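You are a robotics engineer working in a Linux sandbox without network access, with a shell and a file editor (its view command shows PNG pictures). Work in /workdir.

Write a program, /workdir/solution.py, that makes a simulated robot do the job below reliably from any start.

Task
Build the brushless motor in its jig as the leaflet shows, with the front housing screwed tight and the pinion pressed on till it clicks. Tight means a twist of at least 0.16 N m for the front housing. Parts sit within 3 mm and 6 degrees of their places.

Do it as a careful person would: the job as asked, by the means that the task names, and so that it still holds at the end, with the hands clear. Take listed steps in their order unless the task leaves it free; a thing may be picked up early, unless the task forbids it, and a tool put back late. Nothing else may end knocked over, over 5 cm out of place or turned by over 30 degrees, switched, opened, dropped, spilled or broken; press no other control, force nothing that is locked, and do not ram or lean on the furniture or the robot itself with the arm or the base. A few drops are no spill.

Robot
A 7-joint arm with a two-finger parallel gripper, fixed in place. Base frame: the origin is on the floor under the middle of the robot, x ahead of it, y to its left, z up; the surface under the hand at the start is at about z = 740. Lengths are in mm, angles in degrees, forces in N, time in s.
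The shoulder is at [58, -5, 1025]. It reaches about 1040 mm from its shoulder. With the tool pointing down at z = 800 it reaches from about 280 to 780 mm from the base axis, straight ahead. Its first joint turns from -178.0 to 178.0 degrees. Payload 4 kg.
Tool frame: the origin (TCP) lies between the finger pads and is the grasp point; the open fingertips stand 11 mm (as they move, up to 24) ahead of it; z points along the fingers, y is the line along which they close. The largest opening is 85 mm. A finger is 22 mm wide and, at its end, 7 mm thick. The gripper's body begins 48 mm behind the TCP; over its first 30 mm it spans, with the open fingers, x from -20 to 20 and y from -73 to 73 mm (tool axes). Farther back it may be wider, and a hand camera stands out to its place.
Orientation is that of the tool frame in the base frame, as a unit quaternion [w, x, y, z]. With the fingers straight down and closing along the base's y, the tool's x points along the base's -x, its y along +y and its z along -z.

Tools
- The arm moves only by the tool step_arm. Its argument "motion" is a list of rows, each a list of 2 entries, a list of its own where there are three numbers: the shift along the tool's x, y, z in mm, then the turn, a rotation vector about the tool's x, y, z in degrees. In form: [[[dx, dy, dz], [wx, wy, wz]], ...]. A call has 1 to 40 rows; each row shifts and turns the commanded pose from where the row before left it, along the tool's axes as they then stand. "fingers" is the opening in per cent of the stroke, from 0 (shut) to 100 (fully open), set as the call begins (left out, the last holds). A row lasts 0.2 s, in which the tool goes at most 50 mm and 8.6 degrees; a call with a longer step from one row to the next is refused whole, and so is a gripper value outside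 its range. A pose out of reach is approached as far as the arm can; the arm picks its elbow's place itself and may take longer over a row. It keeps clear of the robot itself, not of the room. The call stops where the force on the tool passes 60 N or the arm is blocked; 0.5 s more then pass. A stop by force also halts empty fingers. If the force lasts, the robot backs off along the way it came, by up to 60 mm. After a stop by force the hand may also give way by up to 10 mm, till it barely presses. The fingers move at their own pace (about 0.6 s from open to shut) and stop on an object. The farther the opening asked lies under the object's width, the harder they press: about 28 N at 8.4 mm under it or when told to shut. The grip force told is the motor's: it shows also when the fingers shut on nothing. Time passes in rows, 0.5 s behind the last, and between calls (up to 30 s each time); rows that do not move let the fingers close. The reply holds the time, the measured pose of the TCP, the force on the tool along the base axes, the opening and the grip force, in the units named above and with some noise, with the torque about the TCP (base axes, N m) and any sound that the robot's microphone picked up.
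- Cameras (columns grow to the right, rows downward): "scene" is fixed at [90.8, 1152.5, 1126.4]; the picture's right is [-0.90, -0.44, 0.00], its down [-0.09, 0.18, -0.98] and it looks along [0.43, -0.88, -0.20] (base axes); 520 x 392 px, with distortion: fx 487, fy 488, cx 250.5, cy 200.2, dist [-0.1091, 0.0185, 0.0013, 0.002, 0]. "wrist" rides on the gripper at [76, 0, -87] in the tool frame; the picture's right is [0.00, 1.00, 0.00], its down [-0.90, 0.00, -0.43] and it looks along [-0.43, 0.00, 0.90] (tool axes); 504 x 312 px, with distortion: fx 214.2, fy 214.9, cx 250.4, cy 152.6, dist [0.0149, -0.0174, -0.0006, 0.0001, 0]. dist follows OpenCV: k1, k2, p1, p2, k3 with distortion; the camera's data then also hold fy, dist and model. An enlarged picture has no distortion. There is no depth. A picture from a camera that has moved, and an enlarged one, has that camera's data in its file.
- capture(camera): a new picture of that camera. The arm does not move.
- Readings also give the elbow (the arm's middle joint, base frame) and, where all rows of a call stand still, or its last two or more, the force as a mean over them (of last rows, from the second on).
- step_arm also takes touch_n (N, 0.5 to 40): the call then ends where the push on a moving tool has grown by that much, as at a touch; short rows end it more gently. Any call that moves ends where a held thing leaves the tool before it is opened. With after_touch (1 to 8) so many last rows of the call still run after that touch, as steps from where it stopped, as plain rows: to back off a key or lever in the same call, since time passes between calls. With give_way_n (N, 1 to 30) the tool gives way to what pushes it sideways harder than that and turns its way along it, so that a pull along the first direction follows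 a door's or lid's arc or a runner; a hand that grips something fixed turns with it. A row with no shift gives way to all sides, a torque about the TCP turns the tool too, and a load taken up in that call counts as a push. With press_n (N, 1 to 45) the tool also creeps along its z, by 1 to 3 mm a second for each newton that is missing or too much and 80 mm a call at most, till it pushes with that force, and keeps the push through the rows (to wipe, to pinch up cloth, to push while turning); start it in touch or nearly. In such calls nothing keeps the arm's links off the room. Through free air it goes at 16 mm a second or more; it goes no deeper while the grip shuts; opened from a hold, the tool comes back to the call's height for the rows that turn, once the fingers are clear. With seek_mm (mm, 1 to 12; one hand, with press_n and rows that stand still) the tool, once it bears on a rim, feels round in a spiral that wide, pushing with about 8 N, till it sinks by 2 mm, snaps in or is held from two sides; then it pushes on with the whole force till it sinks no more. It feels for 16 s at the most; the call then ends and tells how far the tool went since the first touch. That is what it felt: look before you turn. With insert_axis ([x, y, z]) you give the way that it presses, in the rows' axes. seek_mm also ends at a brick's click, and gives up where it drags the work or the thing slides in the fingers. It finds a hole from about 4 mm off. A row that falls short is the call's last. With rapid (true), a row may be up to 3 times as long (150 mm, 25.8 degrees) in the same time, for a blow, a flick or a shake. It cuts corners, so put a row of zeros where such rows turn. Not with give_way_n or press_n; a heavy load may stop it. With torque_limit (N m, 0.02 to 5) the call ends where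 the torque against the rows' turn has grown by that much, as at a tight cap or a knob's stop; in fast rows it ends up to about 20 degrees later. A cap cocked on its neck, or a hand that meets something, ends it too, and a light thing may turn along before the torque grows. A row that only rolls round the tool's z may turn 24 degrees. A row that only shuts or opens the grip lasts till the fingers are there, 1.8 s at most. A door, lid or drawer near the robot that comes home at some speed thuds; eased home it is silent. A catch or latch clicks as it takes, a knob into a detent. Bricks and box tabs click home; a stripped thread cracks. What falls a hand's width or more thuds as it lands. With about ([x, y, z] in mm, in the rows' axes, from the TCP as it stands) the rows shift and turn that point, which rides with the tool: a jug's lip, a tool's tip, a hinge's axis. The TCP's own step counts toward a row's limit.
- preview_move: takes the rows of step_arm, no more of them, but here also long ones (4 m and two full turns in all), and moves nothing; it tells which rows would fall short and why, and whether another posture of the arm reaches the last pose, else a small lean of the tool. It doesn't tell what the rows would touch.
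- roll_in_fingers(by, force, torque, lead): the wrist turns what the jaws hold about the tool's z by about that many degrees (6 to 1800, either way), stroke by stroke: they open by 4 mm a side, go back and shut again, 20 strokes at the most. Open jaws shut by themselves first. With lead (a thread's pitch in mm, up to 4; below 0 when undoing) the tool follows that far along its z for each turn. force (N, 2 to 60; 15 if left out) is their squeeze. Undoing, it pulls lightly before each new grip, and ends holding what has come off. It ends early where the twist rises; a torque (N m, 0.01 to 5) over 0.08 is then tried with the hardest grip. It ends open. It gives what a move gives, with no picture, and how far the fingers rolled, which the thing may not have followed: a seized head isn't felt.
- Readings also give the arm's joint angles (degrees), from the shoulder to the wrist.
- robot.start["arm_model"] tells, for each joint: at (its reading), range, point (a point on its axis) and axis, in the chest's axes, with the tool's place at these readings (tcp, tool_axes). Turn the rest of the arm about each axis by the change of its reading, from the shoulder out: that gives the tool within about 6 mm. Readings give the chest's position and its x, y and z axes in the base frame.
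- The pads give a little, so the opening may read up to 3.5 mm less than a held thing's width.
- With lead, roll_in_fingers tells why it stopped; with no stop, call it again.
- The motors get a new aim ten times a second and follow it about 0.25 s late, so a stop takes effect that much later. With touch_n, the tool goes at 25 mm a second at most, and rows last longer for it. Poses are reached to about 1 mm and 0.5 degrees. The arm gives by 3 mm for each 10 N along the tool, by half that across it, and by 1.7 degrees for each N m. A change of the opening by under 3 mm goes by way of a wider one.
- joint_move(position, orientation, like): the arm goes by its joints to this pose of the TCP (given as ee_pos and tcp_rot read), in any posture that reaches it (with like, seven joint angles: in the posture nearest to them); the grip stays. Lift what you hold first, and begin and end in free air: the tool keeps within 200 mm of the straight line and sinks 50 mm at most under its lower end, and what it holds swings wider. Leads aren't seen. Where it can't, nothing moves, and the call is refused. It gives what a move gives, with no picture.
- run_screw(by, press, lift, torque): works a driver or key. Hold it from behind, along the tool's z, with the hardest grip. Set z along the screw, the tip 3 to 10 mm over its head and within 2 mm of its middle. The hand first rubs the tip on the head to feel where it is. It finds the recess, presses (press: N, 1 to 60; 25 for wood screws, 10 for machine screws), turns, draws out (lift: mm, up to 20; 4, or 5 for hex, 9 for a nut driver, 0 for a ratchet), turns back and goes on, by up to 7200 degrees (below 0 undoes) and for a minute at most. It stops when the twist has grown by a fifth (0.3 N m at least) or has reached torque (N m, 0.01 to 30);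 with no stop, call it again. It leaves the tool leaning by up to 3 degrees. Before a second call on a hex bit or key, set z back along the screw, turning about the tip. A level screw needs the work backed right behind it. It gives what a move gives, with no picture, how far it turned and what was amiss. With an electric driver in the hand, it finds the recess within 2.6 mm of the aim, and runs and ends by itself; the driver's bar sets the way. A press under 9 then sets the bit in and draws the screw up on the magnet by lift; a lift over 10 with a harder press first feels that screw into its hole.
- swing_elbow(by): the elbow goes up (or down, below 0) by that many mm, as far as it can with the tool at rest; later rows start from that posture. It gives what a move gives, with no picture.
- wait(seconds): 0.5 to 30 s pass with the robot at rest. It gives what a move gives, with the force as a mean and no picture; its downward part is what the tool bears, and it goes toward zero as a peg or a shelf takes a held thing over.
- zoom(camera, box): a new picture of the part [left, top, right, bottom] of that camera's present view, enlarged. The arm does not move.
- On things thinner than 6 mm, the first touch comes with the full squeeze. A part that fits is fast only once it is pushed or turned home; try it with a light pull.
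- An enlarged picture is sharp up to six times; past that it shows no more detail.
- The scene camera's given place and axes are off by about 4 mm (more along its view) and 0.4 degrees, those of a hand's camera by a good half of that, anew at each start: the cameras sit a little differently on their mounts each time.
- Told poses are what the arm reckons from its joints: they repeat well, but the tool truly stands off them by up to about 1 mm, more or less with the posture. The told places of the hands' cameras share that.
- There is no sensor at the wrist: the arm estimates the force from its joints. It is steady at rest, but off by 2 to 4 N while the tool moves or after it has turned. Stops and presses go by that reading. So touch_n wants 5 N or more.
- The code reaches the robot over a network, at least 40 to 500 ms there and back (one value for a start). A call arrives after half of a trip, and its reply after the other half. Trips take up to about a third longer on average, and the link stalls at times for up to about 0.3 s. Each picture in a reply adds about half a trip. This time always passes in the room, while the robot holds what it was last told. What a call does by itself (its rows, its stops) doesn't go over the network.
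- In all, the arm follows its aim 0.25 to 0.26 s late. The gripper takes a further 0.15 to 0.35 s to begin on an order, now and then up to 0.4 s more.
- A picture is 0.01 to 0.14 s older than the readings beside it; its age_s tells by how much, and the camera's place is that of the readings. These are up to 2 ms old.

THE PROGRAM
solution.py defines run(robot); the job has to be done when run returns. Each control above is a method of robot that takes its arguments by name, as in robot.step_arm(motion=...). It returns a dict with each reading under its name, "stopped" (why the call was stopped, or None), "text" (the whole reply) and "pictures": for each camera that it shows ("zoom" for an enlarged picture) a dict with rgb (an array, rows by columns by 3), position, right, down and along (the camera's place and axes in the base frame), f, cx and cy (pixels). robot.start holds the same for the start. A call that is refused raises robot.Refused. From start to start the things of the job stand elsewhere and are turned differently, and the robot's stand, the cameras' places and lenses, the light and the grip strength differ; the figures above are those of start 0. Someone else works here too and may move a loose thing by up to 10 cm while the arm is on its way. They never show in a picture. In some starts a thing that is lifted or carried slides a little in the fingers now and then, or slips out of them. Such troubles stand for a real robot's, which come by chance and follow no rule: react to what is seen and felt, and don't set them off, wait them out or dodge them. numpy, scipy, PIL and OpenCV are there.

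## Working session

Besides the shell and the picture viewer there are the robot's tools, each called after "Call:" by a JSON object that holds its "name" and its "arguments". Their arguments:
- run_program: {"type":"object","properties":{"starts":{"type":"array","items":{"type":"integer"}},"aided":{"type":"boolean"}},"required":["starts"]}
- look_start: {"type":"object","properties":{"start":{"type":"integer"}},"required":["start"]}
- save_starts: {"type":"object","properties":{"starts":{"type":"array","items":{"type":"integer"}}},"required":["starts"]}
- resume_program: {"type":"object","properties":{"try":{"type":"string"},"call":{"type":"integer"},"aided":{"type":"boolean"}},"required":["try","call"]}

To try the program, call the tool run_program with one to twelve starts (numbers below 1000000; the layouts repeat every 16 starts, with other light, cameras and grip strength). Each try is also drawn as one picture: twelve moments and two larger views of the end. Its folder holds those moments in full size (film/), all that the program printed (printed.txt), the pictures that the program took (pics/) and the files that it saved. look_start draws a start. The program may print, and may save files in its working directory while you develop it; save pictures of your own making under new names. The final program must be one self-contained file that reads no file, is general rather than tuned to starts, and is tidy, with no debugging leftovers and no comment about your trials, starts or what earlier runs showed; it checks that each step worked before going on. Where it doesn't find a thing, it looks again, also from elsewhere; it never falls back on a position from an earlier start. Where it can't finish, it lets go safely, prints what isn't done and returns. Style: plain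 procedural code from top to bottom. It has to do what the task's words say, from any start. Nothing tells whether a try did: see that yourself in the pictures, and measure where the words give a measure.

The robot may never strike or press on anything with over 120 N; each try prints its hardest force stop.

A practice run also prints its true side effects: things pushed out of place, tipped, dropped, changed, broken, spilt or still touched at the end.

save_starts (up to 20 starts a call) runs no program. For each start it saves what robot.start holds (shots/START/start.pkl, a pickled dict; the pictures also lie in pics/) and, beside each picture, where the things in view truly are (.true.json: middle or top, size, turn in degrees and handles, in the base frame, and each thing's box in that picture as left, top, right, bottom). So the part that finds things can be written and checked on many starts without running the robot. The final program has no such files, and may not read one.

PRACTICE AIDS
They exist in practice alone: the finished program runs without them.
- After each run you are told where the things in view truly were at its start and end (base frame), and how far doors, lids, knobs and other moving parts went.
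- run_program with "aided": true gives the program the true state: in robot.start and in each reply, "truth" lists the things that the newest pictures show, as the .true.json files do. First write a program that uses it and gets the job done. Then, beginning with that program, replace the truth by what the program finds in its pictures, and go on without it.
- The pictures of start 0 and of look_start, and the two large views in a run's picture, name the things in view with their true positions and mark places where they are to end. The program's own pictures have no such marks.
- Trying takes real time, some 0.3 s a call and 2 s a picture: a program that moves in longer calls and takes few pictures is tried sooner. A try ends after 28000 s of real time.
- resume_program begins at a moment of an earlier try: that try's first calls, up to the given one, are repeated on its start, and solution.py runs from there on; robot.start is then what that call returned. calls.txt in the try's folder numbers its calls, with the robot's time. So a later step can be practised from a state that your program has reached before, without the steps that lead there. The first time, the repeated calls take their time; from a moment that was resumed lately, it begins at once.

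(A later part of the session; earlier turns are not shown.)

```bash
cd /workdir && sed -n 420,860p solution.py
```

```text
def nearest_edges(view, points, normals, reach):
    """For each contour point, the edge within reach (pixels) along its normal: its pixel and how clear it is."""
    steps = np.arange(-int(reach) - 2, int(reach) + 3)
    start = project(view, points)
    pixels = start[:, None] + steps[:, None] * normals[:, None]
    g = edge_strength(sample(view.slope_u, pixels), sample(view.slope_v, pixels), *normals.T[:, :, None, None])
    before, here, after = g[:, :-2], g[:, 1:-1], g[:, 2:]
    offset = steps[1:-1] + np.clip(0.5 * (after - before) / np.maximum(2 * here - before - after, 1e-3), -0.5, 0.5)
    clear = (here >= before) * (here >= after) * here ** 2 / (here ** 2 + 16) * np.exp(-2 * (offset / reach) ** 2)
    best = np.arange(len(points)), clear.argmax(1)
    return start + offset[best][:, None] * normals, clear[best]


def match_edges(part, views, others, reach):
    """Pairs the contour of a part with edges in each view; reach is in mm."""
    pairs = []
    for view in views:
        size = pixel_size(view, middle(part))
        points, normals, share = contour(part, view, others, size < 0.7)
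        if len(points):
            pixels, clear = nearest_edges(view, points, normals, max(1.6, reach / size))
            pairs.append(SimpleNamespace(view=view, local=(points - part.p) @ part.R, normals=normals, pixels=pixels,
                                         clear=clear, share=share, spread=max(0.7, 0.25 * reach / size)))
    return pairs


def misfit(part, pairs):
    """How far the contour is from the edges that it was paired with."""
    return np.concatenate([((project(pair.view, pair.local @ part.R.T + part.p) - pair.pixels) * pair.normals).sum(1)
                           / pair.spread for pair in pairs])


def agreement(part, views, others, reach=0.6):
    """From 0 to 1: how much of the contour lies on edges."""
    return sum(pair.clear.sum() / (len(pair.clear) + 8) * min(1, pair.share / 0.6)
               for pair in match_edges(part, views, others, reach)) / len(views)


def solve(errors, weights, prior, spread):
    """Robust least squares for a small step; prior is where the step would go without any edges."""
    base = errors(np.zeros(len(prior)))
    J = np.array([errors(0.01 * e) - base for e in np.eye(len(prior))]).T / 0.01
    step = np.zeros(len(prior))
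    for _ in range(5):
        w = 0.25 * weights / (1 + (base + J @ step) ** 2)
        step = np.linalg.solve(J.T @ (w[:, None] * J) + np.diag(spread ** -2.0), prior / spread ** 2 - J.T @ (w * base))
    return step


def best_spin(part, views, others):
    """Turns a part about its axis so that its teeth or holes match."""
    if not part.shape.period:
        return part
    spun = [moved(part, 0, turn(part.R[:, 2], a)) for a in np.arange(6) * part.shape.period / 6]
    return max(spun, key=lambda p: agreement(p, views[:1], others, 0.8))


def fit(part, views, others, spread, reaches=(2, 1.4, 1, 0.7, 0.7), axes=np.eye(3)):
    """Moves a part till its contour lies on the edges; spread says how far it may shift along the axes and tilt.

    Where there are several views, each may slip sideways by its slack, as the arm's poses are not quite true.
    """
    views, eyes = [copy.copy(view) for view in views], [view.eye for view in views]
    slack = np.repeat([view.slack if len(views) > 1 else 0.01 for view in views], 2)
    spread = np.array([*spread, 20.0, *slack])
    gone = np.zeros(len(spread))

    def stepped(step):
        for view, eye, slip in zip(views, eyes, (gone + step)[6:].reshape(-1, 2)):
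            view.eye = eye + view.axes[:, :2] @ slip
        return moved(part, axes @ step[:3], Rotation.from_rotvec(part.R @ step[3:6], degrees=True).as_matrix())

    for k, reach in enumerate(reaches):
        if k < 3:
            part = best_spin(part, views, others)
        pairs = match_edges(part, views, others, reach)
        if not pairs:
            break
        step = solve(lambda s: misfit(stepped(s), pairs), np.concatenate([pair.clear for pair in pairs]), -gone, spread)
        part, gone = stepped(step), gone + step
    part.score = agreement(part, views, others)
    return part


def calibrate(sights, views):
    """Fits the camera's mount together with the jig, from how each view alone places the jig."""
    rows = np.concatenate([np.hstack([np.eye(3)[:, :2], -view.tool_R]) for view in views])
    x = np.linalg.lstsq(rows, np.concatenate([sight.p - TABLE * UP for sight in sights]), rcond=None)[0]
    jig, spread = body("jig", at_height(x, TABLE)), np.array([8, 8, 0.5, 2.5, 2.5, 2.5, 0.1, 0.1, 0.1])
    S.mount = S.mount + [*x[2:], 0, 0, 0]

    def errors(step):
        for view in views:
            mount(view, S.mount + step[3:])
        return misfit(moved(jig, step[:3]), pairs)

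    for reach in (1, 0.7, 0.7):
        for view in views:
            mount(view, S.mount)
        pairs = match_edges(jig, views, (), reach)
        step = solve(errors, np.concatenate([pair.clear for pair in pairs]),
                     np.array([0, 0, TABLE - jig.p[2], *-S.mount]), spread)
        jig, S.mount = moved(jig, step[:3]), S.mount + step[3:]
    return jig


# ---------------------------------------------------------------- finding things in pictures

COLOURS = ["green", "red", "blue", "copper", "brass", "black", "white", "plate"]
KEY_COLOUR = {"build": "blue", "sensor disc": "green", "stator": "copper", "rotor": "brass", "cooling fan": "white",
              "front housing": "blue", "heat sink": "red", "pinion": "brass"}
PLATE, BOARD = np.array([50.0, 70.0, 19.0]), np.array([90.0, 90.0, 8.0])
GOOD_FIT, FAIR_FIT, SURE_FIT = 0.38, 0.46, 0.55


def ramp(x, low, high):
    return np.clip((x - low) / (high - low), 0, 1)


def layers(view):
    """Maps from 0 to 255: edges in eight directions, then each of the COLOURS."""
    if view.layers is None:
        maps = []
        for a in np.arange(8, dtype=np.float32) * np.float32(np.pi / 8):
            g = edge_strength(view.slope_u, view.slope_v, np.cos(a), np.sin(a))
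            maps.append(cv2.GaussianBlur(g * g / (g * g + 49), (0, 0), 0.7))
        hue, sat, val = cv2.split(cv2.cvtColor(view.rgb / np.float32(255), cv2.COLOR_RGB2HSV))
        hue = (hue + 30) % 360 - 30
        warmth = hue + 24 * sat
        maps += [ramp(abs(hue - 135), 50, 30) * ramp(sat, 0.15, 0.35),
                 ramp(abs(hue), 16, 10) * ramp(sat, 0.3, 0.5),
                 ramp(abs(hue - 208), 30, 20) * ramp(sat, 0.45, 0.65) * ramp(val, 0.15, 0.3),
                 ramp(warmth, 43, 39) * ramp(hue, 8, 14) * ramp(sat, 0.25, 0.45) * ramp(val, 0.15, 0.3),
                 ramp(warmth, 50, 56) * ramp(hue, 75, 62) * ramp(sat, 0.4, 0.55),
                 ramp(val, 0.6, 0.3),
                 ramp(sat, 0.3, 0.15) * ramp(val, 0.25, 0.45),
                 ramp(abs(hue - 205), 35, 25) * ramp(sat, 0.12, 0.22)]
        view.layers = np.array([np.pad(np.rint(255 * layer), 1).astype(np.uint8) for layer in maps])
    return view.layers


def look_up(view, layer, pixels):
    """The values, from 0 to 1, of a layer at the pixels; 0 outside the picture."""
    u, v = np.moveaxis(np.clip(np.rint(pixels).astype(np.int32) + 1, 0, view.size + 1), -1, 0)
    return layers(view)[layer, v, u] / np.float32(255)


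def blurred(view, point):
    """The view at about a millimetre to the pixel."""
    scale = pixel_size(view, point) / 0.9
    return view if scale > 0.85 else make_view(view.picture, view.tool_p, view.tool_R, view.width, scale)


def colour_match(part, view, others, offsets):
    """From 0 to 1, for each offset in the picture: how well the colours inside the outline fit the part."""
    reach = np.hypot(part.shape.radius, part.shape.height / 2)
    square = np.mgrid[-1:1:23j, -1:1:23j].reshape(2, -1).T * reach
    targets = middle(part) + square @ view.axes[:, :2].T
    hits = ring_hits(part, view.eye, targets)
    near = hits.min(0)
    seen = np.isfinite(near)
    for thing in others:
        seen &= ring_hits(thing, view.eye, targets).min(0) > near
    points = view.eye + (targets - view.eye)[seen] * near[seen, None]
    colours = np.array(part.shape.colours)[hits.argmin(0)[seen]]
    shown = ~hidden_by_fingers(view, points)
    total, weight = np.zeros(len(offsets)), 1e-6
    for colour in set(colours[shown]) & set(COLOURS):
        pixels = project(view, points[shown & (colours == colour)])
        share = np.sqrt(len(pixels))
        pixels = pixels[::len(pixels) // 40 + 1]
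        total += share * look_up(view, 8 + COLOURS.index(colour), pixels + offsets[:, None]).mean(1)
        weight += share
    return total / weight


def search(part, views, others, shifts):
    """The part at that one of the shifts where edges and colours fit best."""
    total = np.zeros(len(shifts))
    for view in views:
        points, normals, share = contour(part, view, others, False)
        if len(points) > 8:
            every = len(points) // 120 + 1
            offsets = project(view, middle(part) + shifts) - project(view, middle(part))
            pixels = project(view, points[::every]) + offsets[:, None]
            edges = look_up(view, direction(normals[::every]), pixels).mean(1)
            total += min(1, share / 0.6) * edges * (0.25 + 0.75 * colour_match(part, view, others, offsets))
    best = moved(part, shifts[total.argmax()])
    best.score = total.max() / len(views)
    return best


def grid(*axes):
    """All combinations of steps along the given (direction, steps) pairs."""
    return np.array([sum(c) for c in itertools.product(*[[np.multiply(d, s) for s in steps] for d, steps in axes])])


def resting_poses(name, place, care=0):
    """Ways in which a loose part may lie on a surface at a place; care 1 adds slight tilts, care 2 gives odd ones."""
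    tilts = [(0, 1)]
    if name != "build":
        tilts += [(180, 1), (128 if name == "sensor disc" else 90, 36 if name == "rotor" else 24 if care else 12)]
    tilts += [(17, 8), (163, 8)] * (care > 0)
    if care > 1:
        tilts = [(tilt, 16) for tilt in range(30, 151, 15) if tilt <= 90 or name not in REVERSIBLE]
    parts = [body(name, place, turn(heading(a), tilt)) for tilt, count in tilts for a in np.arange(0, 360, 360 / count)]
    return [moved(part, place - at_height(middle(part), underside(part))) for part in parts]


def built():
    """The jig and the parts that are home in it."""
    return [S.things[name] for name in ["jig", *S.done]]


def slabs():
    """The jig's plate and the boards."""
    return [SimpleNamespace(p=S.things["jig"].p, R=S.jig_axes, size=PLATE), *S.boards]


def depth_in(part, points, hollow):
    """How deep the points reach into a part whose bore counts as no wider than hollow."""
    q = (points - part.p) @ part.R
    r, z = np.hypot(q[:, 0], q[:, 1]), q[:, 2]
    inner, outer, bottom, top = part.shape.rings.T[:, :, None]
    return np.min([r - np.minimum(inner, hollow), outer - r, z - bottom, top - z], 0).max()


def sunk(part):
    """How deep a part would reach into the table, a slab or the build."""
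    points, hollow = surface(part), 0 if "rotor" in S.done else 11 if "stator" in S.done else 18
    return max(TABLE - underside(part), *(depth_in(thing, points, hollow) for thing in built()),
               *((slab.size - abs((points - slab.p) @ slab.R)).min(1).max() for slab in slabs()))


def likeliest(parts):
    return max(filter(None, parts), key=lambda part: part.score, default=None)


def recognise(poses, views, others, shifts, spread=(6, 6, 6, 12, 12), tries=4, resting=False):
    """The best fit to the views among the poses and shifts; its score says how good it is."""
    rough = [blurred(view, middle(poses[0])) for view in views]
    ranked, fits = [search(pose, rough, others, shifts) for pose in poses], []
    for part in ranked if resting else ():
        part.score *= 0.5 + 0.5 * ramp(sunk(part), 10, 4)
    ranked.sort(key=lambda part: -part.score)
    for part in ranked[:tries]:
        sure = fits and max(done.score for done in fits) > SURE_FIT + 0.1
        if fits and part.score < (0.85 if sure else 0.6) * ranked[0].score or sure and len(fits) > 5:
            break
        part = fit(part, rough, others, spread, (3.5, 2.5, 1.8))
        if rough[0] is not views[0]:
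            part = fit(part, views, others, spread)
        colour = np.mean([colour_match(part, view, others, np.zeros((1, 2)))[0] for view in rough])
        part.score *= 0.4 + 0.6 * ramp(colour, 0.05, 0.5)
        part.score *= ramp(sunk(part), 9, 2.5) if resting else 1
        fits.append(part)
    return likeliest(fits)


def colour_spots(name, view):
    """Places on the table where a view shows the telling colour of a part."""
    def mean_round(layer):
        return cv2.GaussianBlur(layers(view)[layer] / np.float32(255), (0, 0), sigma)

    sigma = SHAPES[name].radius / 1.6 / pixel_size(view, at_height(view.tool_p, TABLE))
    cue = mean_round(8 + COLOURS.index(KEY_COLOUR[name]))
    if name == "cooling fan":
        cue = 3 * cue * np.min([mean_round(edges) for edges in range(8)], 0)
    peaks = np.argwhere((cue == cv2.dilate(cue, np.ones((25, 25)))) & (cue > 0.04))
    peaks = peaks[np.argsort(-cue[tuple(peaks.T)])]
    return on_plane(view, peaks[:, ::-1] - 1.0, TABLE + 0.7 * SHAPES[name].height)


def sightings(name, view, allowed, care=0):
    """What in a view from afar may be this part, with a score for each."""
    steps = np.arange(-26, 27, 2.0)
    shifts = grid(([1, 0, 0], steps), ([0, 1, 0], steps), (UP, [0 if name == "build" else 6]))
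    spots = [at_height(spot, TABLE) for spot in colour_spots(name, view) if allowed(view, spot)][:4]
    return [recognise(resting_poses(name, spot, care), [view], (), shifts, (4, 4, 4, 8, 8), 2 + care) for spot in spots]


def colour_at(views, colour, points):
    """How much of a colour the views show at each of the points; nan where none shows it."""
    total, count = np.zeros(len(points)), np.zeros(len(points))
    for view in views:
        seen = in_sight(view, points)
        total += seen * look_up(view, 8 + COLOURS.index(colour), project(view, points))
        count += seen
    return total / np.where(count, count, np.nan)


def contrast(views, colour, inside, outside):
    """How much more of a colour there is at the inside points than at the outside ones."""
    return np.nansum(colour_at(views, colour, inside) - colour_at(views, colour, outside)) / len(inside)


def plate_axes(jig, views):
    """The axes of the jig's plate: x across it and away from the robot, y along it."""
    t = np.linspace(-1, 1, 21)
    border = np.concatenate([np.stack([*pair, 0 * t], 1) for s in (-1, 1) for pair in ((t, s + 0 * t), (s + 0 * t, t))])
    out = bearing(jig.p - S.shoulder)

    def fits(R):
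        inside, outside = ((border * (PLATE + rim) + PLATE[2] * UP) @ R.T + jig.p for rim in (-3, 5))
        return contrast(views, "plate", inside, outside)

    return max((turn(UP, out + a) for a in np.arange(-90, 90, 1.5)), key=fits)


def cells(x, y, step):
    """A level grid of points round the origin."""
    return np.mgrid[-x:x + 1:step, -y:y + 1:step, :1].transpose(1, 2, 3, 0)[:, :, 0]


def find_board(near, axes, views):
    """The board that lies within 90 mm of a place and roughly along the axes."""
    def outline(yaw):
        beyond = abs(cells(140, 140, 2) @ turn(UP, yaw)).max(2) - BOARD[0]
        return 1.0 * (abs(beyond + 3) < 3) - 0.94 * (abs(beyond - 3) < 3)

    places, inner, yaws = cells(220, 220, 2) @ axes.T + near, np.s_[66:-66, 66:-66], np.arange(-44, 45, 2)
    white = np.nan_to_num(colour_at(views, "white", places.reshape(-1, 3) + BOARD[2] * UP)).reshape(places.shape[:2])
    fits = np.array([cv2.filter2D(white, -1, outline(yaw))[inner].copy() for yaw in yaws])
    k, i, j = np.unravel_index(fits.argmax(), fits.shape)
    return SimpleNamespace(p=places[inner][i, j], R=axes @ turn(UP, yaws[k]), size=BOARD)


def find_holders(boards, views):
    """The rotor's cup, which stands toward a corner of one board, and the fan's peg a quarter turn from it."""
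    found = []
    for board, quarter in itertools.product(boards, range(4)):
        R = board.R @ turn(UP, 90 * quarter)
        cup, peg = body("cup", board.p + R @ [-45, 45, BOARD[2]]), body("peg", board.p + R @ [-50, -40, BOARD[2]])
        points = surface(cup)
        nearest = sorted(views, key=lambda view: (-in_sight(view, points).mean(), flat_distance(view.eye, cup.p)))[:2]
        cup = search(cup, nearest, (), cells(6, 6, 1.5).reshape(-1, 3))
        found.append([fit(cup, nearest, (), (3, 3, 0.1, 0.01, 0.01), (2, 1.4, 1)), peg])
    holders = max(found, key=lambda pair: pair[0].score)
    return holders if holders[0].score > GOOD_FIT - 0.05 else []


def leaflet_foot(jig, axes, views):
    """A point on the line where the leaflet meets the table behind the jig, and the leaflet's axes."""
    def fits(foot):
        line = foot[0] + np.linspace(-170, 170, 60)[:, None] * foot[1][:, 1]
        return contrast(views, "white", line + 4 * foot[1] @ [0.47, 0, 0.88], line - 4 * foot[1][:, 0])

    return max(((jig.p + d * axes[:, 0], turn(UP, a) @ axes) for d in np.arange(120, 230, 3.0)
                for a in np.arange(-10, 11, 2.0)), key=fits)


# ---------------------------------------------------------------- keeping clear

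HAND_BOXES = np.array([[[-20, -50, -78], [20, 50, -48]], [[-38, -45, -160], [38, 45, -78]],
                       [[55, -18, -125], [100, 18, -78]], [[-62, -20, -125], [-30, 20, -75]],
                       [[30, -46, -180], [85, 46, -150]], [[-48, -48, -350], [48, 48, -150]]], float)
BOX_CORNERS = np.array(list(itertools.product((0, 1), repeat=3)))


def obstacles(skip=None):
    """Points on all that stands on the table: the jig with its knob, the parts, the slabs and the holders."""
    knob = grid(([1, 0, 0], [-8, 0, 8]), ([0, 1, 0], [-64, -56, -48, -40, 40, 48, 56, 64]), (UP, [38]))
    tops = [(cells(*slab.size[:2], 5).reshape(-1, 3) + slab.size[2] * UP) @ slab.R.T + slab.p for slab in slabs()]
    things = [surface(part) for part in (*S.things.values(), *S.holders) if part.name != skip]
    return np.concatenate([knob @ S.jig_axes.T + S.things["jig"].p, *tops, *things])


def to_tool(part, p, R):
    """A part as it lies in the frame of the tool at p, R."""
    return body(part.name, (part.p - p) @ R, R.T @ part.R)


def from_tool(held, p, R):
    return body(held.name, p + R @ held.p, R @ held.R)


def leaflet_gap(points):
    """How far the points are in front of, beside or above the leaning leaflet."""
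    foot, axes = S.leaflet
    x, y, z = ((points - foot) @ axes).T
    return np.maximum(0.47 * z - 0.88 * x, np.maximum(abs(y) - 240, z - 275))


def clearance(p, R, width, points, floor, held=None):
    """The least gap from the hand, and from a part held in it, to the points, the leaflet and the floor."""
    boxes = np.concatenate([finger_boxes(width), HAND_BOXES])
    corners = (boxes[:, :1] + BOX_CORNERS * (boxes[:, 1:] - boxes[:, :1])).reshape(-1, 3) @ R.T + p
    gap = min(leaflet_gap(corners).min(), corners[:, 2].min() - floor, corners[64:, 2].min() - TABLE - 9)
    local = (points[((points > corners.min(0) - 90) & (points < corners.max(0) + 90)).all(1)] - p) @ R
    near = local[(local[:, 2] < 45) & (abs(local[:, :2] - [20, 0]) < 100).all(1)]
    if len(near):
        outside = np.maximum(boxes[:, :1] - near, near - boxes[:, 1:])
        gap = min(gap, (np.linalg.norm(np.maximum(outside, 0), axis=2) + np.minimum(outside.max(2), 0)).min())
    if held is not None:
        part = from_tool(held, p, R)
        gap = min(gap, underside(part) - floor,
                  leaflet_gap(middle(part)[None])[0] - np.hypot(part.shape.radius, part.shape.height / 2))
        if len(local):
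            q = (local - middle(held)) @ held.R
            gap = min(gap, np.maximum(np.hypot(q[:, 0], q[:, 1]) - held.shape.radius,
                                      abs(q[:, 2]) - held.shape.height / 2).min())
    return gap


def strain(p, R):
    """A cost that grows as the arm nears its limits; infinite beyond them."""
    if not reachable(p, R):
        return np.inf
    q = posture(p, R)
    return sum(max(0, over) for over in ((abs(q[6]) - 135) / 4, (32 - q[3]) / 3, (q[5] - 100) / 2, (30 - q[5]) / 2,
                                         (abs(q[4]) - 60) / 5))


def check_hold():
    """Notices when the held part has left the fingers; they open at once, lest they have shut on the build."""
    if S.held is None or S.width > S.held_width - 3:
        return
    if flat_distance(S.p, S.things["jig"].p) > 40:
        note(S.robot.step_arm(motion=[STILL] * 3), free=True)
        if S.width > 3:
            S.held_width = S.width
            return
    part, S.held = from_tool(S.held, S.p, S.R), None
    set_fingers(S.held_width + 8)
    S.things[part.name] = resting_poses(part.name, at_height(middle(part), TABLE))[0]
    raise Again(f"the {part.name} slipped out of the fingers")


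def travel(p, R):
    """Takes the hand to a pose in free air, over whatever stands between."""
    points, start = obstacles(S.held and S.held.name), (S.aim_p, S.aim_R)

    def gap(pose):
        return clearance(*pose, S.width, points, TABLE + 12, S.held)

    wanted, routes = min(14, gap(start) - 1, gap((p, R)) - 1), []
    for height in [None, *np.arange(max(start[0][2], p[2]), TABLE + 330, 15)]:
        over = [] if height is None else [(within_reach(at_height(q, height), Q), Q) for q, Q in (start, (p, R))]
        corners = [start, *over, (p, R)]
```

```bash
cd /workdir && sed -n 860,1310p solution.py
```

```text
        corners = [start, *over, (p, R)]
        legs = [between(a, b, 15, 6, 12) for a, b in zip(corners, corners[1:])]
        crossing = min(gap(pose) for pose in legs[len(legs) // 2])
        margin = min([crossing - 14] + [gap(pose) - wanted for leg in legs[::2] for pose in leg[:-1]])
        routes.append((margin, corners))
        if margin >= 0:
            break
    corners = max(routes, key=lambda route: route[0])[1]
    for a, b in zip(corners, corners[1:]):
        if flat_distance(a[0], b[0]) < 25 and np.allclose(a[1], b[1], atol=0.05):
            arrived = np.linalg.norm(a[0] - b[0]) < 0.5 and b is not corners[-1] or move(*b)
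        else:
            arrived = fly(*b)
        check_hold()
        if not arrived:
            raise Again("the hand was stopped on its way")


# ---------------------------------------------------------------- planning a grasp

def fitting(width, low, catches, release, seat, landmark, lean=15):
    """How a part goes in. It is gripped over width, with the fingertips at the height low above its underside.

    The other heights are those of its underside above the foot of the jig: where it may catch on the way down,
    where it is let go and where it belongs. The landmark shows where to aim. The hand may lean by lean
    to the side where its camera still sees the part.
    """
    return SimpleNamespace(width=width, low=low, catches=catches, release=release, seat=seat, landmark=landmark,
                           lean=lean)


STEPS = {
    "sensor disc": fitting(16, 9, [50], 42.5, 34, "jig"),
    "stator": fitting(35, 24, [50], 37, 38, "jig"),
    "rotor": fitting(5, 50, [76, 50], 43, 44, "stator", lean=62),
    "cooling fan": fitting(30, 0.5, [117.5], 84.5, 84, "stator"),
    "front housing": fitting(45, 32, [65, 50], 48, 44, "jig"),
    "heat sink": fitting(58, 14, [100], 39.5, 37, "front housing"),
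    "pinion": fitting(20, 2.5, [117.5], 103, 104, "front housing"),
}
IN_PLACE, PITCH, TIGHT = 2.2, 1.5, 0.22
REVERSIBLE = ("stator", "heat sink")
LEANS = [0] + [side * a for a in (5, 10, 15, 22, 30, 38, 46, 54, 62, 75, 90, 105, 118, 126, 134, 142, 150, 160, 172)
               for side in (1, -1)]


def level_across(part):
    """A level direction square to a part's axis."""
    axis = part.R[:, 2]
    level = unit(np.cross(UP, axis if angle(axis, UP) % 177 > 3 else part.p - S.shoulder))
    return unit(level - axis * (level @ axis))


def widest_height(shape):
    return shape.rings[shape.rings[:, 1] == shape.radius, 2:].mean()


def pads_bite(part, tips, R, width):
    """Whether fingers that end at tips close on enough of the rings that are this wide."""
    rings = part.shape.rings[abs(2 * part.shape.rings[:, 1] - width) < 1]
    heights = np.linspace(rings[:, 2], rings[:, 3], 9).reshape(-1, 1)
    x, _, z = ((part.p + heights * part.R[:, 2] - tips) @ R).T
    return ((abs(x) < 10) & (z < -1)).sum() >= 2


def side_grips(part):
    """Grips that close on the sides of a part; lean is the angle between the fingers and its axis."""
    axis, job, floor = part.R[:, 2], STEPS[part.name], underside(part)
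    for y in (turn(axis, yaw) @ level_across(part) for yaw in range(0, 360, 15)):
        for lean in LEANS if abs(y[2]) < (0.05 if is_lying(part) else 0.4) else ():
            z = turn(y, lean) @ -axis
            if z[2] > -0.5:
                continue
            R, cos, sin = np.array([np.cross(y, z), y, z]).T, abs(z @ axis), abs(np.sin(np.radians(lean)))
            width, height = job.width, job.low + 9 * cos + 11 * sin
            if abs(lean) > 90:
                width, height = 2 * part.shape.radius, min(widest_height(part.shape), 16)
            tips = part.p + height * axis + 9 * z
            tips[2] = max(tips[2], floor + 1.2 + 11 * abs(R[2, 0]) + (width / 2 + 7) * abs(y[2]))
            if pads_bite(part, tips, R, width):
                yield SimpleNamespace(p=tips - tip_reach(width) * z, R=R, width=width, cost=0)


def pinches(part):
    """Grips from straight above on the sides or ends of a lying part; as they close they turn it square."""
    axis, shape = part.R[:, 2], part.shape
    for yaw, shallow in itertools.product(range(0, 360, 15), (0, 1)):
        y, askew, ends = turn(UP, yaw) @ level_across(part), min(yaw % 90, -yaw % 90), 45 < yaw % 180 < 135
        plain = askew == 0 and not ends
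        if is_lying(part) and (plain or abs(axis[2]) < 0.3 and askew < 45 and part.name != "rotor"):
            width = shape.height if ends else 2 * shape.radius
            centre = part.p + axis * (shape.height / 2 if ends else widest_height(shape))
            tips = centre[2] + (shape.radius - (20, 9)[shallow] if ends else (-9, -2)[shallow])
            yield SimpleNamespace(p=at_height(centre, max(tips, underside(part) + 1.2) + tip_reach(width)), width=width,
                                  R=np.array([np.cross(y, -UP), y, -UP]).T, cost=10 * (ends + shallow) + askew / 2)


def grips(part):
    """All grips on a part; where the fingers point nearly down, also a little to either side of its middle."""
    return [SimpleNamespace(p=grip.p + aside * at_height(grip.R[:, 0], 0), R=grip.R, width=grip.width,
                            cost=grip.cost + 4 * abs(aside))
            for grip in (*side_grips(part), *pinches(part)) for aside in ((0, -6, 6) if grip.R[2, 2] < -0.95 else (0,))]


def gripped(part, p, R):
    """How a part lies in the tool's frame once the fingers have closed on it."""
    held = to_tool(part, p, R)
    axis = held.R[:, 2]
    squared = axis * ([0, 1, 0] if abs(axis[1]) > 0.7 else [1, 0, 1])
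    return moved(held, middle(held) * [0, -1, 0], turn_onto(axis, squared))


def placings(held, centre, tilt=0):
    """Tool poses, one for each yaw, that bring the middle of a held part to centre, with its axis up but for tilt."""
    R = turn_onto(DOWN @ held.R[:, 2], UP) @ DOWN
    if tilt:
        R = turn(np.cross(R[:, 2], -UP), tilt) @ R
    for yaw in range(0, 360, 15):
        Q = turn(UP, bearing(centre - S.shoulder) + yaw) @ R
        yield centre - Q @ middle(held), Q


def best_placing(held, width, centre, rise, points, floor, tilt=0):
    """The cheapest of the placings that can be reached from rise above, as (cost, p, R).

    A part that is laid down had best lie across the arm, where the hand can lean toward its end.
    """
    options = [(np.inf, None, None)]
    for p, R in placings(held, centre, tilt):
        cost = max(strain(p, R), strain(p + rise * UP, R))
        gap = clearance(p, R, min(85, width + 8), points, floor) if cost < np.inf else 0
        if gap > 0.3:
            roll = abs(posture(p, R)[6] - S.reply["joint angles"][6])
            pointing = abs((R @ held.R[:, 2]) @ heading(bearing(centre - S.shoulder)))
            options.append((cost + max(0, 12 - gap) + roll / 60 + 12 * pointing, p, R))
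    return min(options, key=lambda option: option[0])


def top_of_build():
    return max(part.p[2] + part.shape.height for part in built())


def lean_of(held):
    """The angle from the fingers to a held part's axis; below 0 on the side where the camera sees more of it."""
    return np.copysign(angle(held.R[:, 2], -UP), held.R[0, 2])


def goes_straight_in(held, allowance):
    return -STEPS[held.name].lean - allowance < lean_of(held) < 15 + allowance


def placing_in_jig(held, width):
    job, jig = STEPS[held.name], S.things["jig"]
    base = jig.p + max(job.release, job.seat) * UP
    centre, rise = base + held.shape.height / 2 * UP, top_of_build() + 14 - base[2]
    return best_placing(held, width, centre, rise, obstacles(held.name), TABLE)


def tilt_when_set_down(held, width):
    """How far from upright a held part must stay for the hand to keep off the table, and its middle's height.

    A tall part that would topple from there is laid flat.
    """
    tall, laid = held.shape.height > held.shape.radius, held.name == "rotor" and abs(lean_of(held)) > 30
    for tilt in [*range(0, 0 if laid else 25 if tall else 90, 4), *range(90, 181, 6)]:
        p, R = next(placings(held, np.zeros(3), tilt))
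        lift = -underside(from_tool(held, p, R))
        away = at_height(S.shoulder, TABLE + lift)
        if R[2, 2] < -0.5 and clearance(p + away, R, min(85, width + 8), np.zeros((0, 3)), TABLE - 2) > 2:
            return tilt, lift
    return 180, held.shape.height / 2


def cost_of_hold(held, width):
    """Least for a hold that takes the part straight into the jig, else by how upright it lets it be put down."""
    cost = placing_in_jig(held, width)[0] if goes_straight_in(held, 1) else np.inf
    if cost < np.inf:
        return min(cost, 60) / 3 + abs(lean_of(held)) / 2
    return 40 + 2 * tilt_when_set_down(held, width)[0] + abs(lean_of(held)) / 6


def plan_grasp(part):
    """The best grip on a part, by the arm's posture, the hold it gives, the room round it and what failed before."""
    others, own = obstacles(part.name), surface(part)
    others = others[others[:, 2] > underside(part) + 4]
    holds, options, best = {}, [], None
    for grip in grips(part):
        slant = angle(grip.R[:, 2], -UP)
        grip.cost += max(strain(grip.p, grip.R), strain(grip.p + 30 * UP, grip.R)) + slant / 6 + (slant / 15) ** 2
        if grip.cost < np.inf:
            held = gripped(part, grip.p, grip.R)
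            kind = round(lean_of(held)), grip.width
            if kind not in holds:
                holds[kind] = cost_of_hold(held, grip.width)
            grip.cost += holds[kind] + abs(posture(grip.p, grip.R)[6] - S.reply["joint angles"][6]) / 60
            grip.cost += 120 * sum(np.linalg.norm(grip.p - old.p) < 20 and abs(grip.R.T @ old.R).diagonal().min() > 0.9
                                   for old in S.failed)
            options.append(grip)
    for grip in sorted(options, key=lambda grip: grip.cost):
        if best and grip.cost > best.cost:
            break
        way = [grip.p - back * grip.R[:, 2] for back in (0, 20, 45)]
        for spare, extra in ((16, 0), (8, 4), (26, 4)):
            opening = min(85, grip.width + spare)
            if min(clearance(p, grip.R, opening, own, -np.inf) for p in way) > 0.5:
                gap = min(clearance(p, grip.R, opening, others, -np.inf) for p in way)
                cost = grip.cost + extra + 2 * max(0, 12 - gap) + 10 * max(0, 4 - gap)
                if gap > 0.5 and (best is None or cost < best.cost):
                    best = SimpleNamespace(p=grip.p, R=grip.R, width=grip.width, opening=opening, cost=cost)
    return best


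def way_out(part):
    """The level shift that takes a part farthest from whatever hems it in."""
    own, others = surface(part), obstacles(part.name)
    footprints = cKDTree(others[others[:, 2] > underside(part) + 2, :2])

    def room(shift):
        return sum(min(25, footprints.query(points[:, :2])[0].min(), leaflet_gap(points).min() / 2)
                   for points in (own + t * shift for t in (0.2, 0.4, 0.6, 0.8, 1)))

    return max((45 * heading(a) for a in range(0, 360, 10)), key=room)


def free_spots(name, near):
    """Places on the table in front of the jig where a part can be stood; first those that are near and look bare."""
    points, room = obstacles(name), max(SHAPES[name].radius + 22, SHAPES[name].height / 2 + 8)
    patch, spots, costs, tints = cells(room, room, 2).reshape(-1, 3), [], [], []
    for spot in (cells(120, 330, 30).reshape(-1, 3) - [80, 0, 0]) @ S.jig_axes.T + S.things["jig"].p:
        views = [view for view in S.survey if in_sight(view, spot + patch[::37]).all()]
        gap = np.hypot(*(points - spot)[:, :2].T).min()
        if views and 400 < flat_distance(spot, S.shoulder) < 660 and gap > room + 15:
            pixels = project(views[-1], spot + patch)
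            busy = (look_up(views[-1], np.arange(8)[:, None], pixels).max(0) > 0.65).mean()
            spots.append(spot)
            costs.append(flat_distance(spot, near) + 3e4 * busy)
            tints.append(unit(sample(views[-1].rgb, pixels[None]).mean((0, 1))))
    return [spots[k] for k in np.argsort(costs) if angle(tints[k], np.median(tints, 0)) < 5]


# ---------------------------------------------------------------- looking

ROLLS = (-90, 90, -45, 45, 0)


def top_of(points):
    return at_height(points.mean(0), points[:, 2].max())


def picture_of_box(box):
    reply = S.robot.zoom(camera="wrist", box=[int(round(edge)) for edge in box])
    return make_view(reply["pictures"]["zoom"], S.p, S.R, S.width)


def camera_at(p, R):
    """The hand's camera, not enlarged, with the tool at a pose."""
    lens = S.lens
    return SimpleNamespace(eye=p + R @ lens.eye, axes=R @ lens.axes, f=lens.f, centre=lens.centre, size=lens.size,
                           tool_p=p, tool_R=R, width=S.width)


def picture_of(points, margin):
    """An enlarged picture from the hand's camera that takes in the points with a margin (mm) round them."""
    camera = camera_at(S.p, S.R)
    pixels, pad = project(camera, points), margin / pixel_size(camera, points.mean(0))
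    low, high = pixels.min(0) - pad, pixels.max(0) + pad
    half = np.clip(((high - low) / camera.size).max(), 1 / 6, 1) * camera.size / 2
    centre = np.clip((low + high) / 2, half, camera.size - half)
    return picture_of_box([*(centre - half), *(centre + half)])


def look_down_on(target, height, shift=np.zeros(3), rolls=ROLLS):
    """Holds the hand where its camera sees the target's points: height above them, and shifted if there is room."""
    points, now, top = obstacles(), S.reply["joint angles"][6], top_of(target)
    out, options = heading(bearing(top - S.shoulder)), []
    for rise, roll, share in itertools.product((0, 25, 50, 80, 120), rolls, (1, 0.6, 0)):
        R = tool_pose(top, roll)
        p = within_reach(top + (height + rise) * UP - 10 * R[:, 0] + 15 * out, R) - 15 * out
        p = within_reach(p + share * shift + 15 * out, R) - 15 * out
        short = max(0, 16 - clearance(p, R, S.width, points, TABLE + 12, S.held))
        unseen = max(0, 0.85 - in_sight(camera_at(p, R), target).mean())
        cost = strain(p, R) + 5 * short + 60 * unseen + rise / 6 + abs(roll - now) / 45 + 30 * (1 - share)
        options.append((cost, p, R))
    travel(*min(options, key=lambda option: option[0])[1:])


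def inward(point, distance):
    return -distance * heading(bearing(point - S.shoulder))


def look_twice(points, margin, way=None):
    """Two pictures of the points from places a hand's width apart, or from far to both ends of a way."""
    top = top_of(points)
    shifts, rolls, views = [0 * UP, inward(top, 85)], ROLLS, []
    if way is not None:
        shifts = [110 * way, -110 * way]
        rolls = [wrap(bearing(way) - bearing(top - S.shoulder) + a) for a in (-90, 90)]
    for shift in sorted(shifts, key=lambda shift: flat_distance(top + shift, S.p)):
        look_down_on(points, max(60, TABLE + 130 - top[2]), shift, rolls)
        views.append(picture_of(points, margin))
    return views


def survey_from(azimuth, radius=570):
    """A wide picture of the table from high above, at a bearing from the shoulder."""
    p = at_height(S.shoulder + radius * heading(azimuth), TABLE + 300)
    if "jig" in S.things:
        travel(p, tool_pose(p, -90))
    elif not fly(p, tool_pose(p, -90)):
        raise Stuck("the hand can't get over the table")
    return picture_of_box(np.tile(S.lens.size, 2) * [1 / 6, 0, 5 / 6, 2 / 3])


def on_the_table(view, spot):
    """Whether a spot that a view shows is within reach, and not on the fingers or the leaflet."""
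    ray = spot + np.linspace(0, 0.8, 30)[:, None] * (view.eye - spot)
    return (300 < flat_distance(spot, S.shoulder) < 920 and not hidden_by_fingers(view, spot[None])[0]
            and (S.leaflet is None or leaflet_gap(ray).min() > -4))


def candidates(name, views, least=0.3):
    """Where a loose part may be, the likeliest first; if nothing fits well, it may be standing askew."""
    taken, seen, found = [middle(part) for other, part in S.things.items() if other != name], [], []
    for care in (0, 1):
        seen += [part for view in views for part in sightings(name, view, on_the_table, care) if part.score > least]
        if any(part.score > FAIR_FIT for part in seen):
            break
    for part in sorted(seen, key=lambda part: -part.score):
        if all(flat_distance(middle(part), place) > 16 for place in taken):
            taken.append(middle(part))
            found.append(part)
    return found


def whole_build():
    """The jig and the parts in it as one thing."""
    levels = {"jig": 0, **{name: STEPS[name].seat for name in S.done}}
    SHAPES["build"] = make_shape([(*ring[:2], *(ring[2:] + level), colour) for name, level in levels.items()
                                  for ring, colour in zip(SHAPES[name].rings, SHAPES[name].colours)])
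    return "build"


def find_jig(first, sweep):
    """Sweeps to both sides from a bearing till the jig shows on its plate; gives its foot and that view."""
    corners = grid(([1, 0, 0], [-32, 32]), ([0, 1, 0], [-32, 32]), (UP, [PLATE[2]]))
    for azimuth in sorted(first + np.arange(-sweep, sweep + 1, 18), key=lambda a: abs(a - first) + abs(a) / 3):
        if abs(azimuth) < 105:
            view = survey_from(azimuth)
            for jig in sorted(sightings(whole_build(), view, on_the_table), key=lambda jig: -jig.score):
                if jig.score > 0.33 and np.nansum(colour_at([view], "plate", jig.p + corners)) > 1.5:
                    return at_height(jig.p, TABLE), view
    return None, None


def survey():
    """Finds the jig, the leaflet behind it and the parts round it."""
    foot, view = find_jig(bearing(S.p - S.shoulder), 198)
    if view is None:
        raise Stuck("the jig is nowhere to be seen")
    jig, out = body("jig", foot), bearing(foot - S.shoulder)
    offsets = np.arange(-48, 49, 16) * (1 if bearing(S.p - S.shoulder) < out else -1)
    S.survey = [view] + [survey_from(out + offset + 4) for offset in offsets]
    S.jig_axes = plate_axes(jig, S.survey)
    S.leaflet = leaflet_foot(jig, S.jig_axes, S.survey)
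    S.things["jig"] = jig
    found = [part for name in STEPS for part in candidates(name, S.survey)[:3]]
    for part in sorted(found, key=lambda part: -part.score):
        if part.name not in S.things and all(flat_distance(middle(part), middle(p)) > 16 for p in S.things.values()):
            S.things[part.name] = part


def shift_build(shift):
    for part in built():
        part.p = part.p + shift * [1, 1, 0]


def build_near(foot):
    """Looks for the build close to a place, and notes where it stands; False if it doesn't show there."""
    build, steps = body(whole_build(), foot), np.arange(-15, 16, 1.5)
    look_down_on(surface(build), 110, inward(foot, 45))
    view = picture_of(surface(build), 20)
    others = [from_tool(S.held, S.p, S.R)] if S.held else []
    shifts = grid(([1, 0, 0], steps), ([0, 1, 0], steps))
    seen = recognise([moved(build, dz * UP) for dz in (0, -4, 4)], [view], others, shifts, (3, 3, 1, 0.01, 0.01))
    if seen.score > GOOD_FIT:
        shift_build(seen.p - S.things["jig"].p)
    return seen.score > GOOD_FIT


def check_jig():
    """Follows the jig if it has been moved; False if it shows nowhere, as when a fallen part hides it."""
    if build_near(S.things["jig"].p):
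        return True
    foot, view = find_jig(bearing(S.things["jig"].p - S.shoulder) + 4, 18)
    if view is None or not build_near(foot):
        return False
    S.jig_axes = plate_axes(S.things["jig"], [view])
    return True


def measure_jig():
    """Looks at the empty jig from three sides, which also tells how the camera truly sits on the hand."""
    steps = np.arange(-14, 15.0)
    shifts = grid(([1, 0, 0], steps), ([0, 1, 0], steps))
    for _ in range(3):
        jig, views = S.things["jig"], []
        for roll in (-120, 0, 120):
            look_down_on(surface(jig), 85, rolls=[roll])
            views.append(picture_of(surface(jig), 14))
        poses = [moved(jig, dz * UP) for dz in (-6, -3, 0, 3, 6)]
        sights = [recognise(poses, [view], (), shifts, (3, 3, 3, 0.01, 0.01)) for view in views]
        if min(sight.score for sight in sights) > GOOD_FIT + 0.07:
            S.things["jig"] = calibrate(sights, views)
            for view in S.survey:
                mount(view, S.mount)
            beside = 230 * S.jig_axes[:, 1]
            S.boards = [find_board(S.things["jig"].p + side * beside, S.jig_axes, S.survey) for side in (-1, 1)]
            S.holders = find_holders(S.boards, S.survey)
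            return
        check_jig()
    raise Stuck("the jig can't be made out")


def inspect(name, place, levels=(0,), leeway=15):
    """Looks closely for a part within leeway of a place, at the levels above the table; None if it isn't there."""
    shape, steps = SHAPES[name], np.arange(-leeway, leeway + 1, 1.5)
    reach = max(shape.radius, shape.height / 2) + leeway - 15
    sides = [-reach, reach]
    frame = grid(([1, 0, 0], sides), ([0, 1, 0], sides), (UP, [levels[0], levels[-1] + shape.height]))
    shifts = grid(([1, 0, 0], steps), ([0, 1, 0], steps), (UP, [-8, -4, 0, 4, 9]))
    for _ in range(2):
        views, part = look_twice(at_height(place, TABLE) + frame, 12), None
        for care in (1, 2):
            poses = [pose for z in levels for pose in resting_poses(name, at_height(place, TABLE + z + 8), care)]
            part = likeliest([part, recognise(poses, views, built(), shifts, tries=40, resting=True)])
            if part.score > SURE_FIT:
                break
        off_centre, place = flat_distance(middle(part), place) > leeway - 5, middle(part)
        if part.score > SURE_FIT or part.score < GOOD_FIT - 0.1 or not off_centre:
            break
    if part.score > GOOD_FIT - 0.05 and is_lying(part):
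        views = look_twice(surface(part), 8, heading(bearing(part.R[:, 2])))
        near = grid(*[(axis, [-1.5, 0, 1.5]) for axis in np.eye(3)])
        first, part = part, likeliest(recognise([pose], views, built(), near) for pose in (part, end_for_end(part)))
        part.score = max(part.score, (first.score + part.score) / 2)
    if part.score < GOOD_FIT:
        return None
    if name in REVERSIBLE and part.R[2, 2] < 0:
        part = end_for_end(part)
    for axis in (UP, -UP, heading(bearing(part.R[:, 2]))):
        if angle(part.R[:, 2], axis) < 2.5:
```

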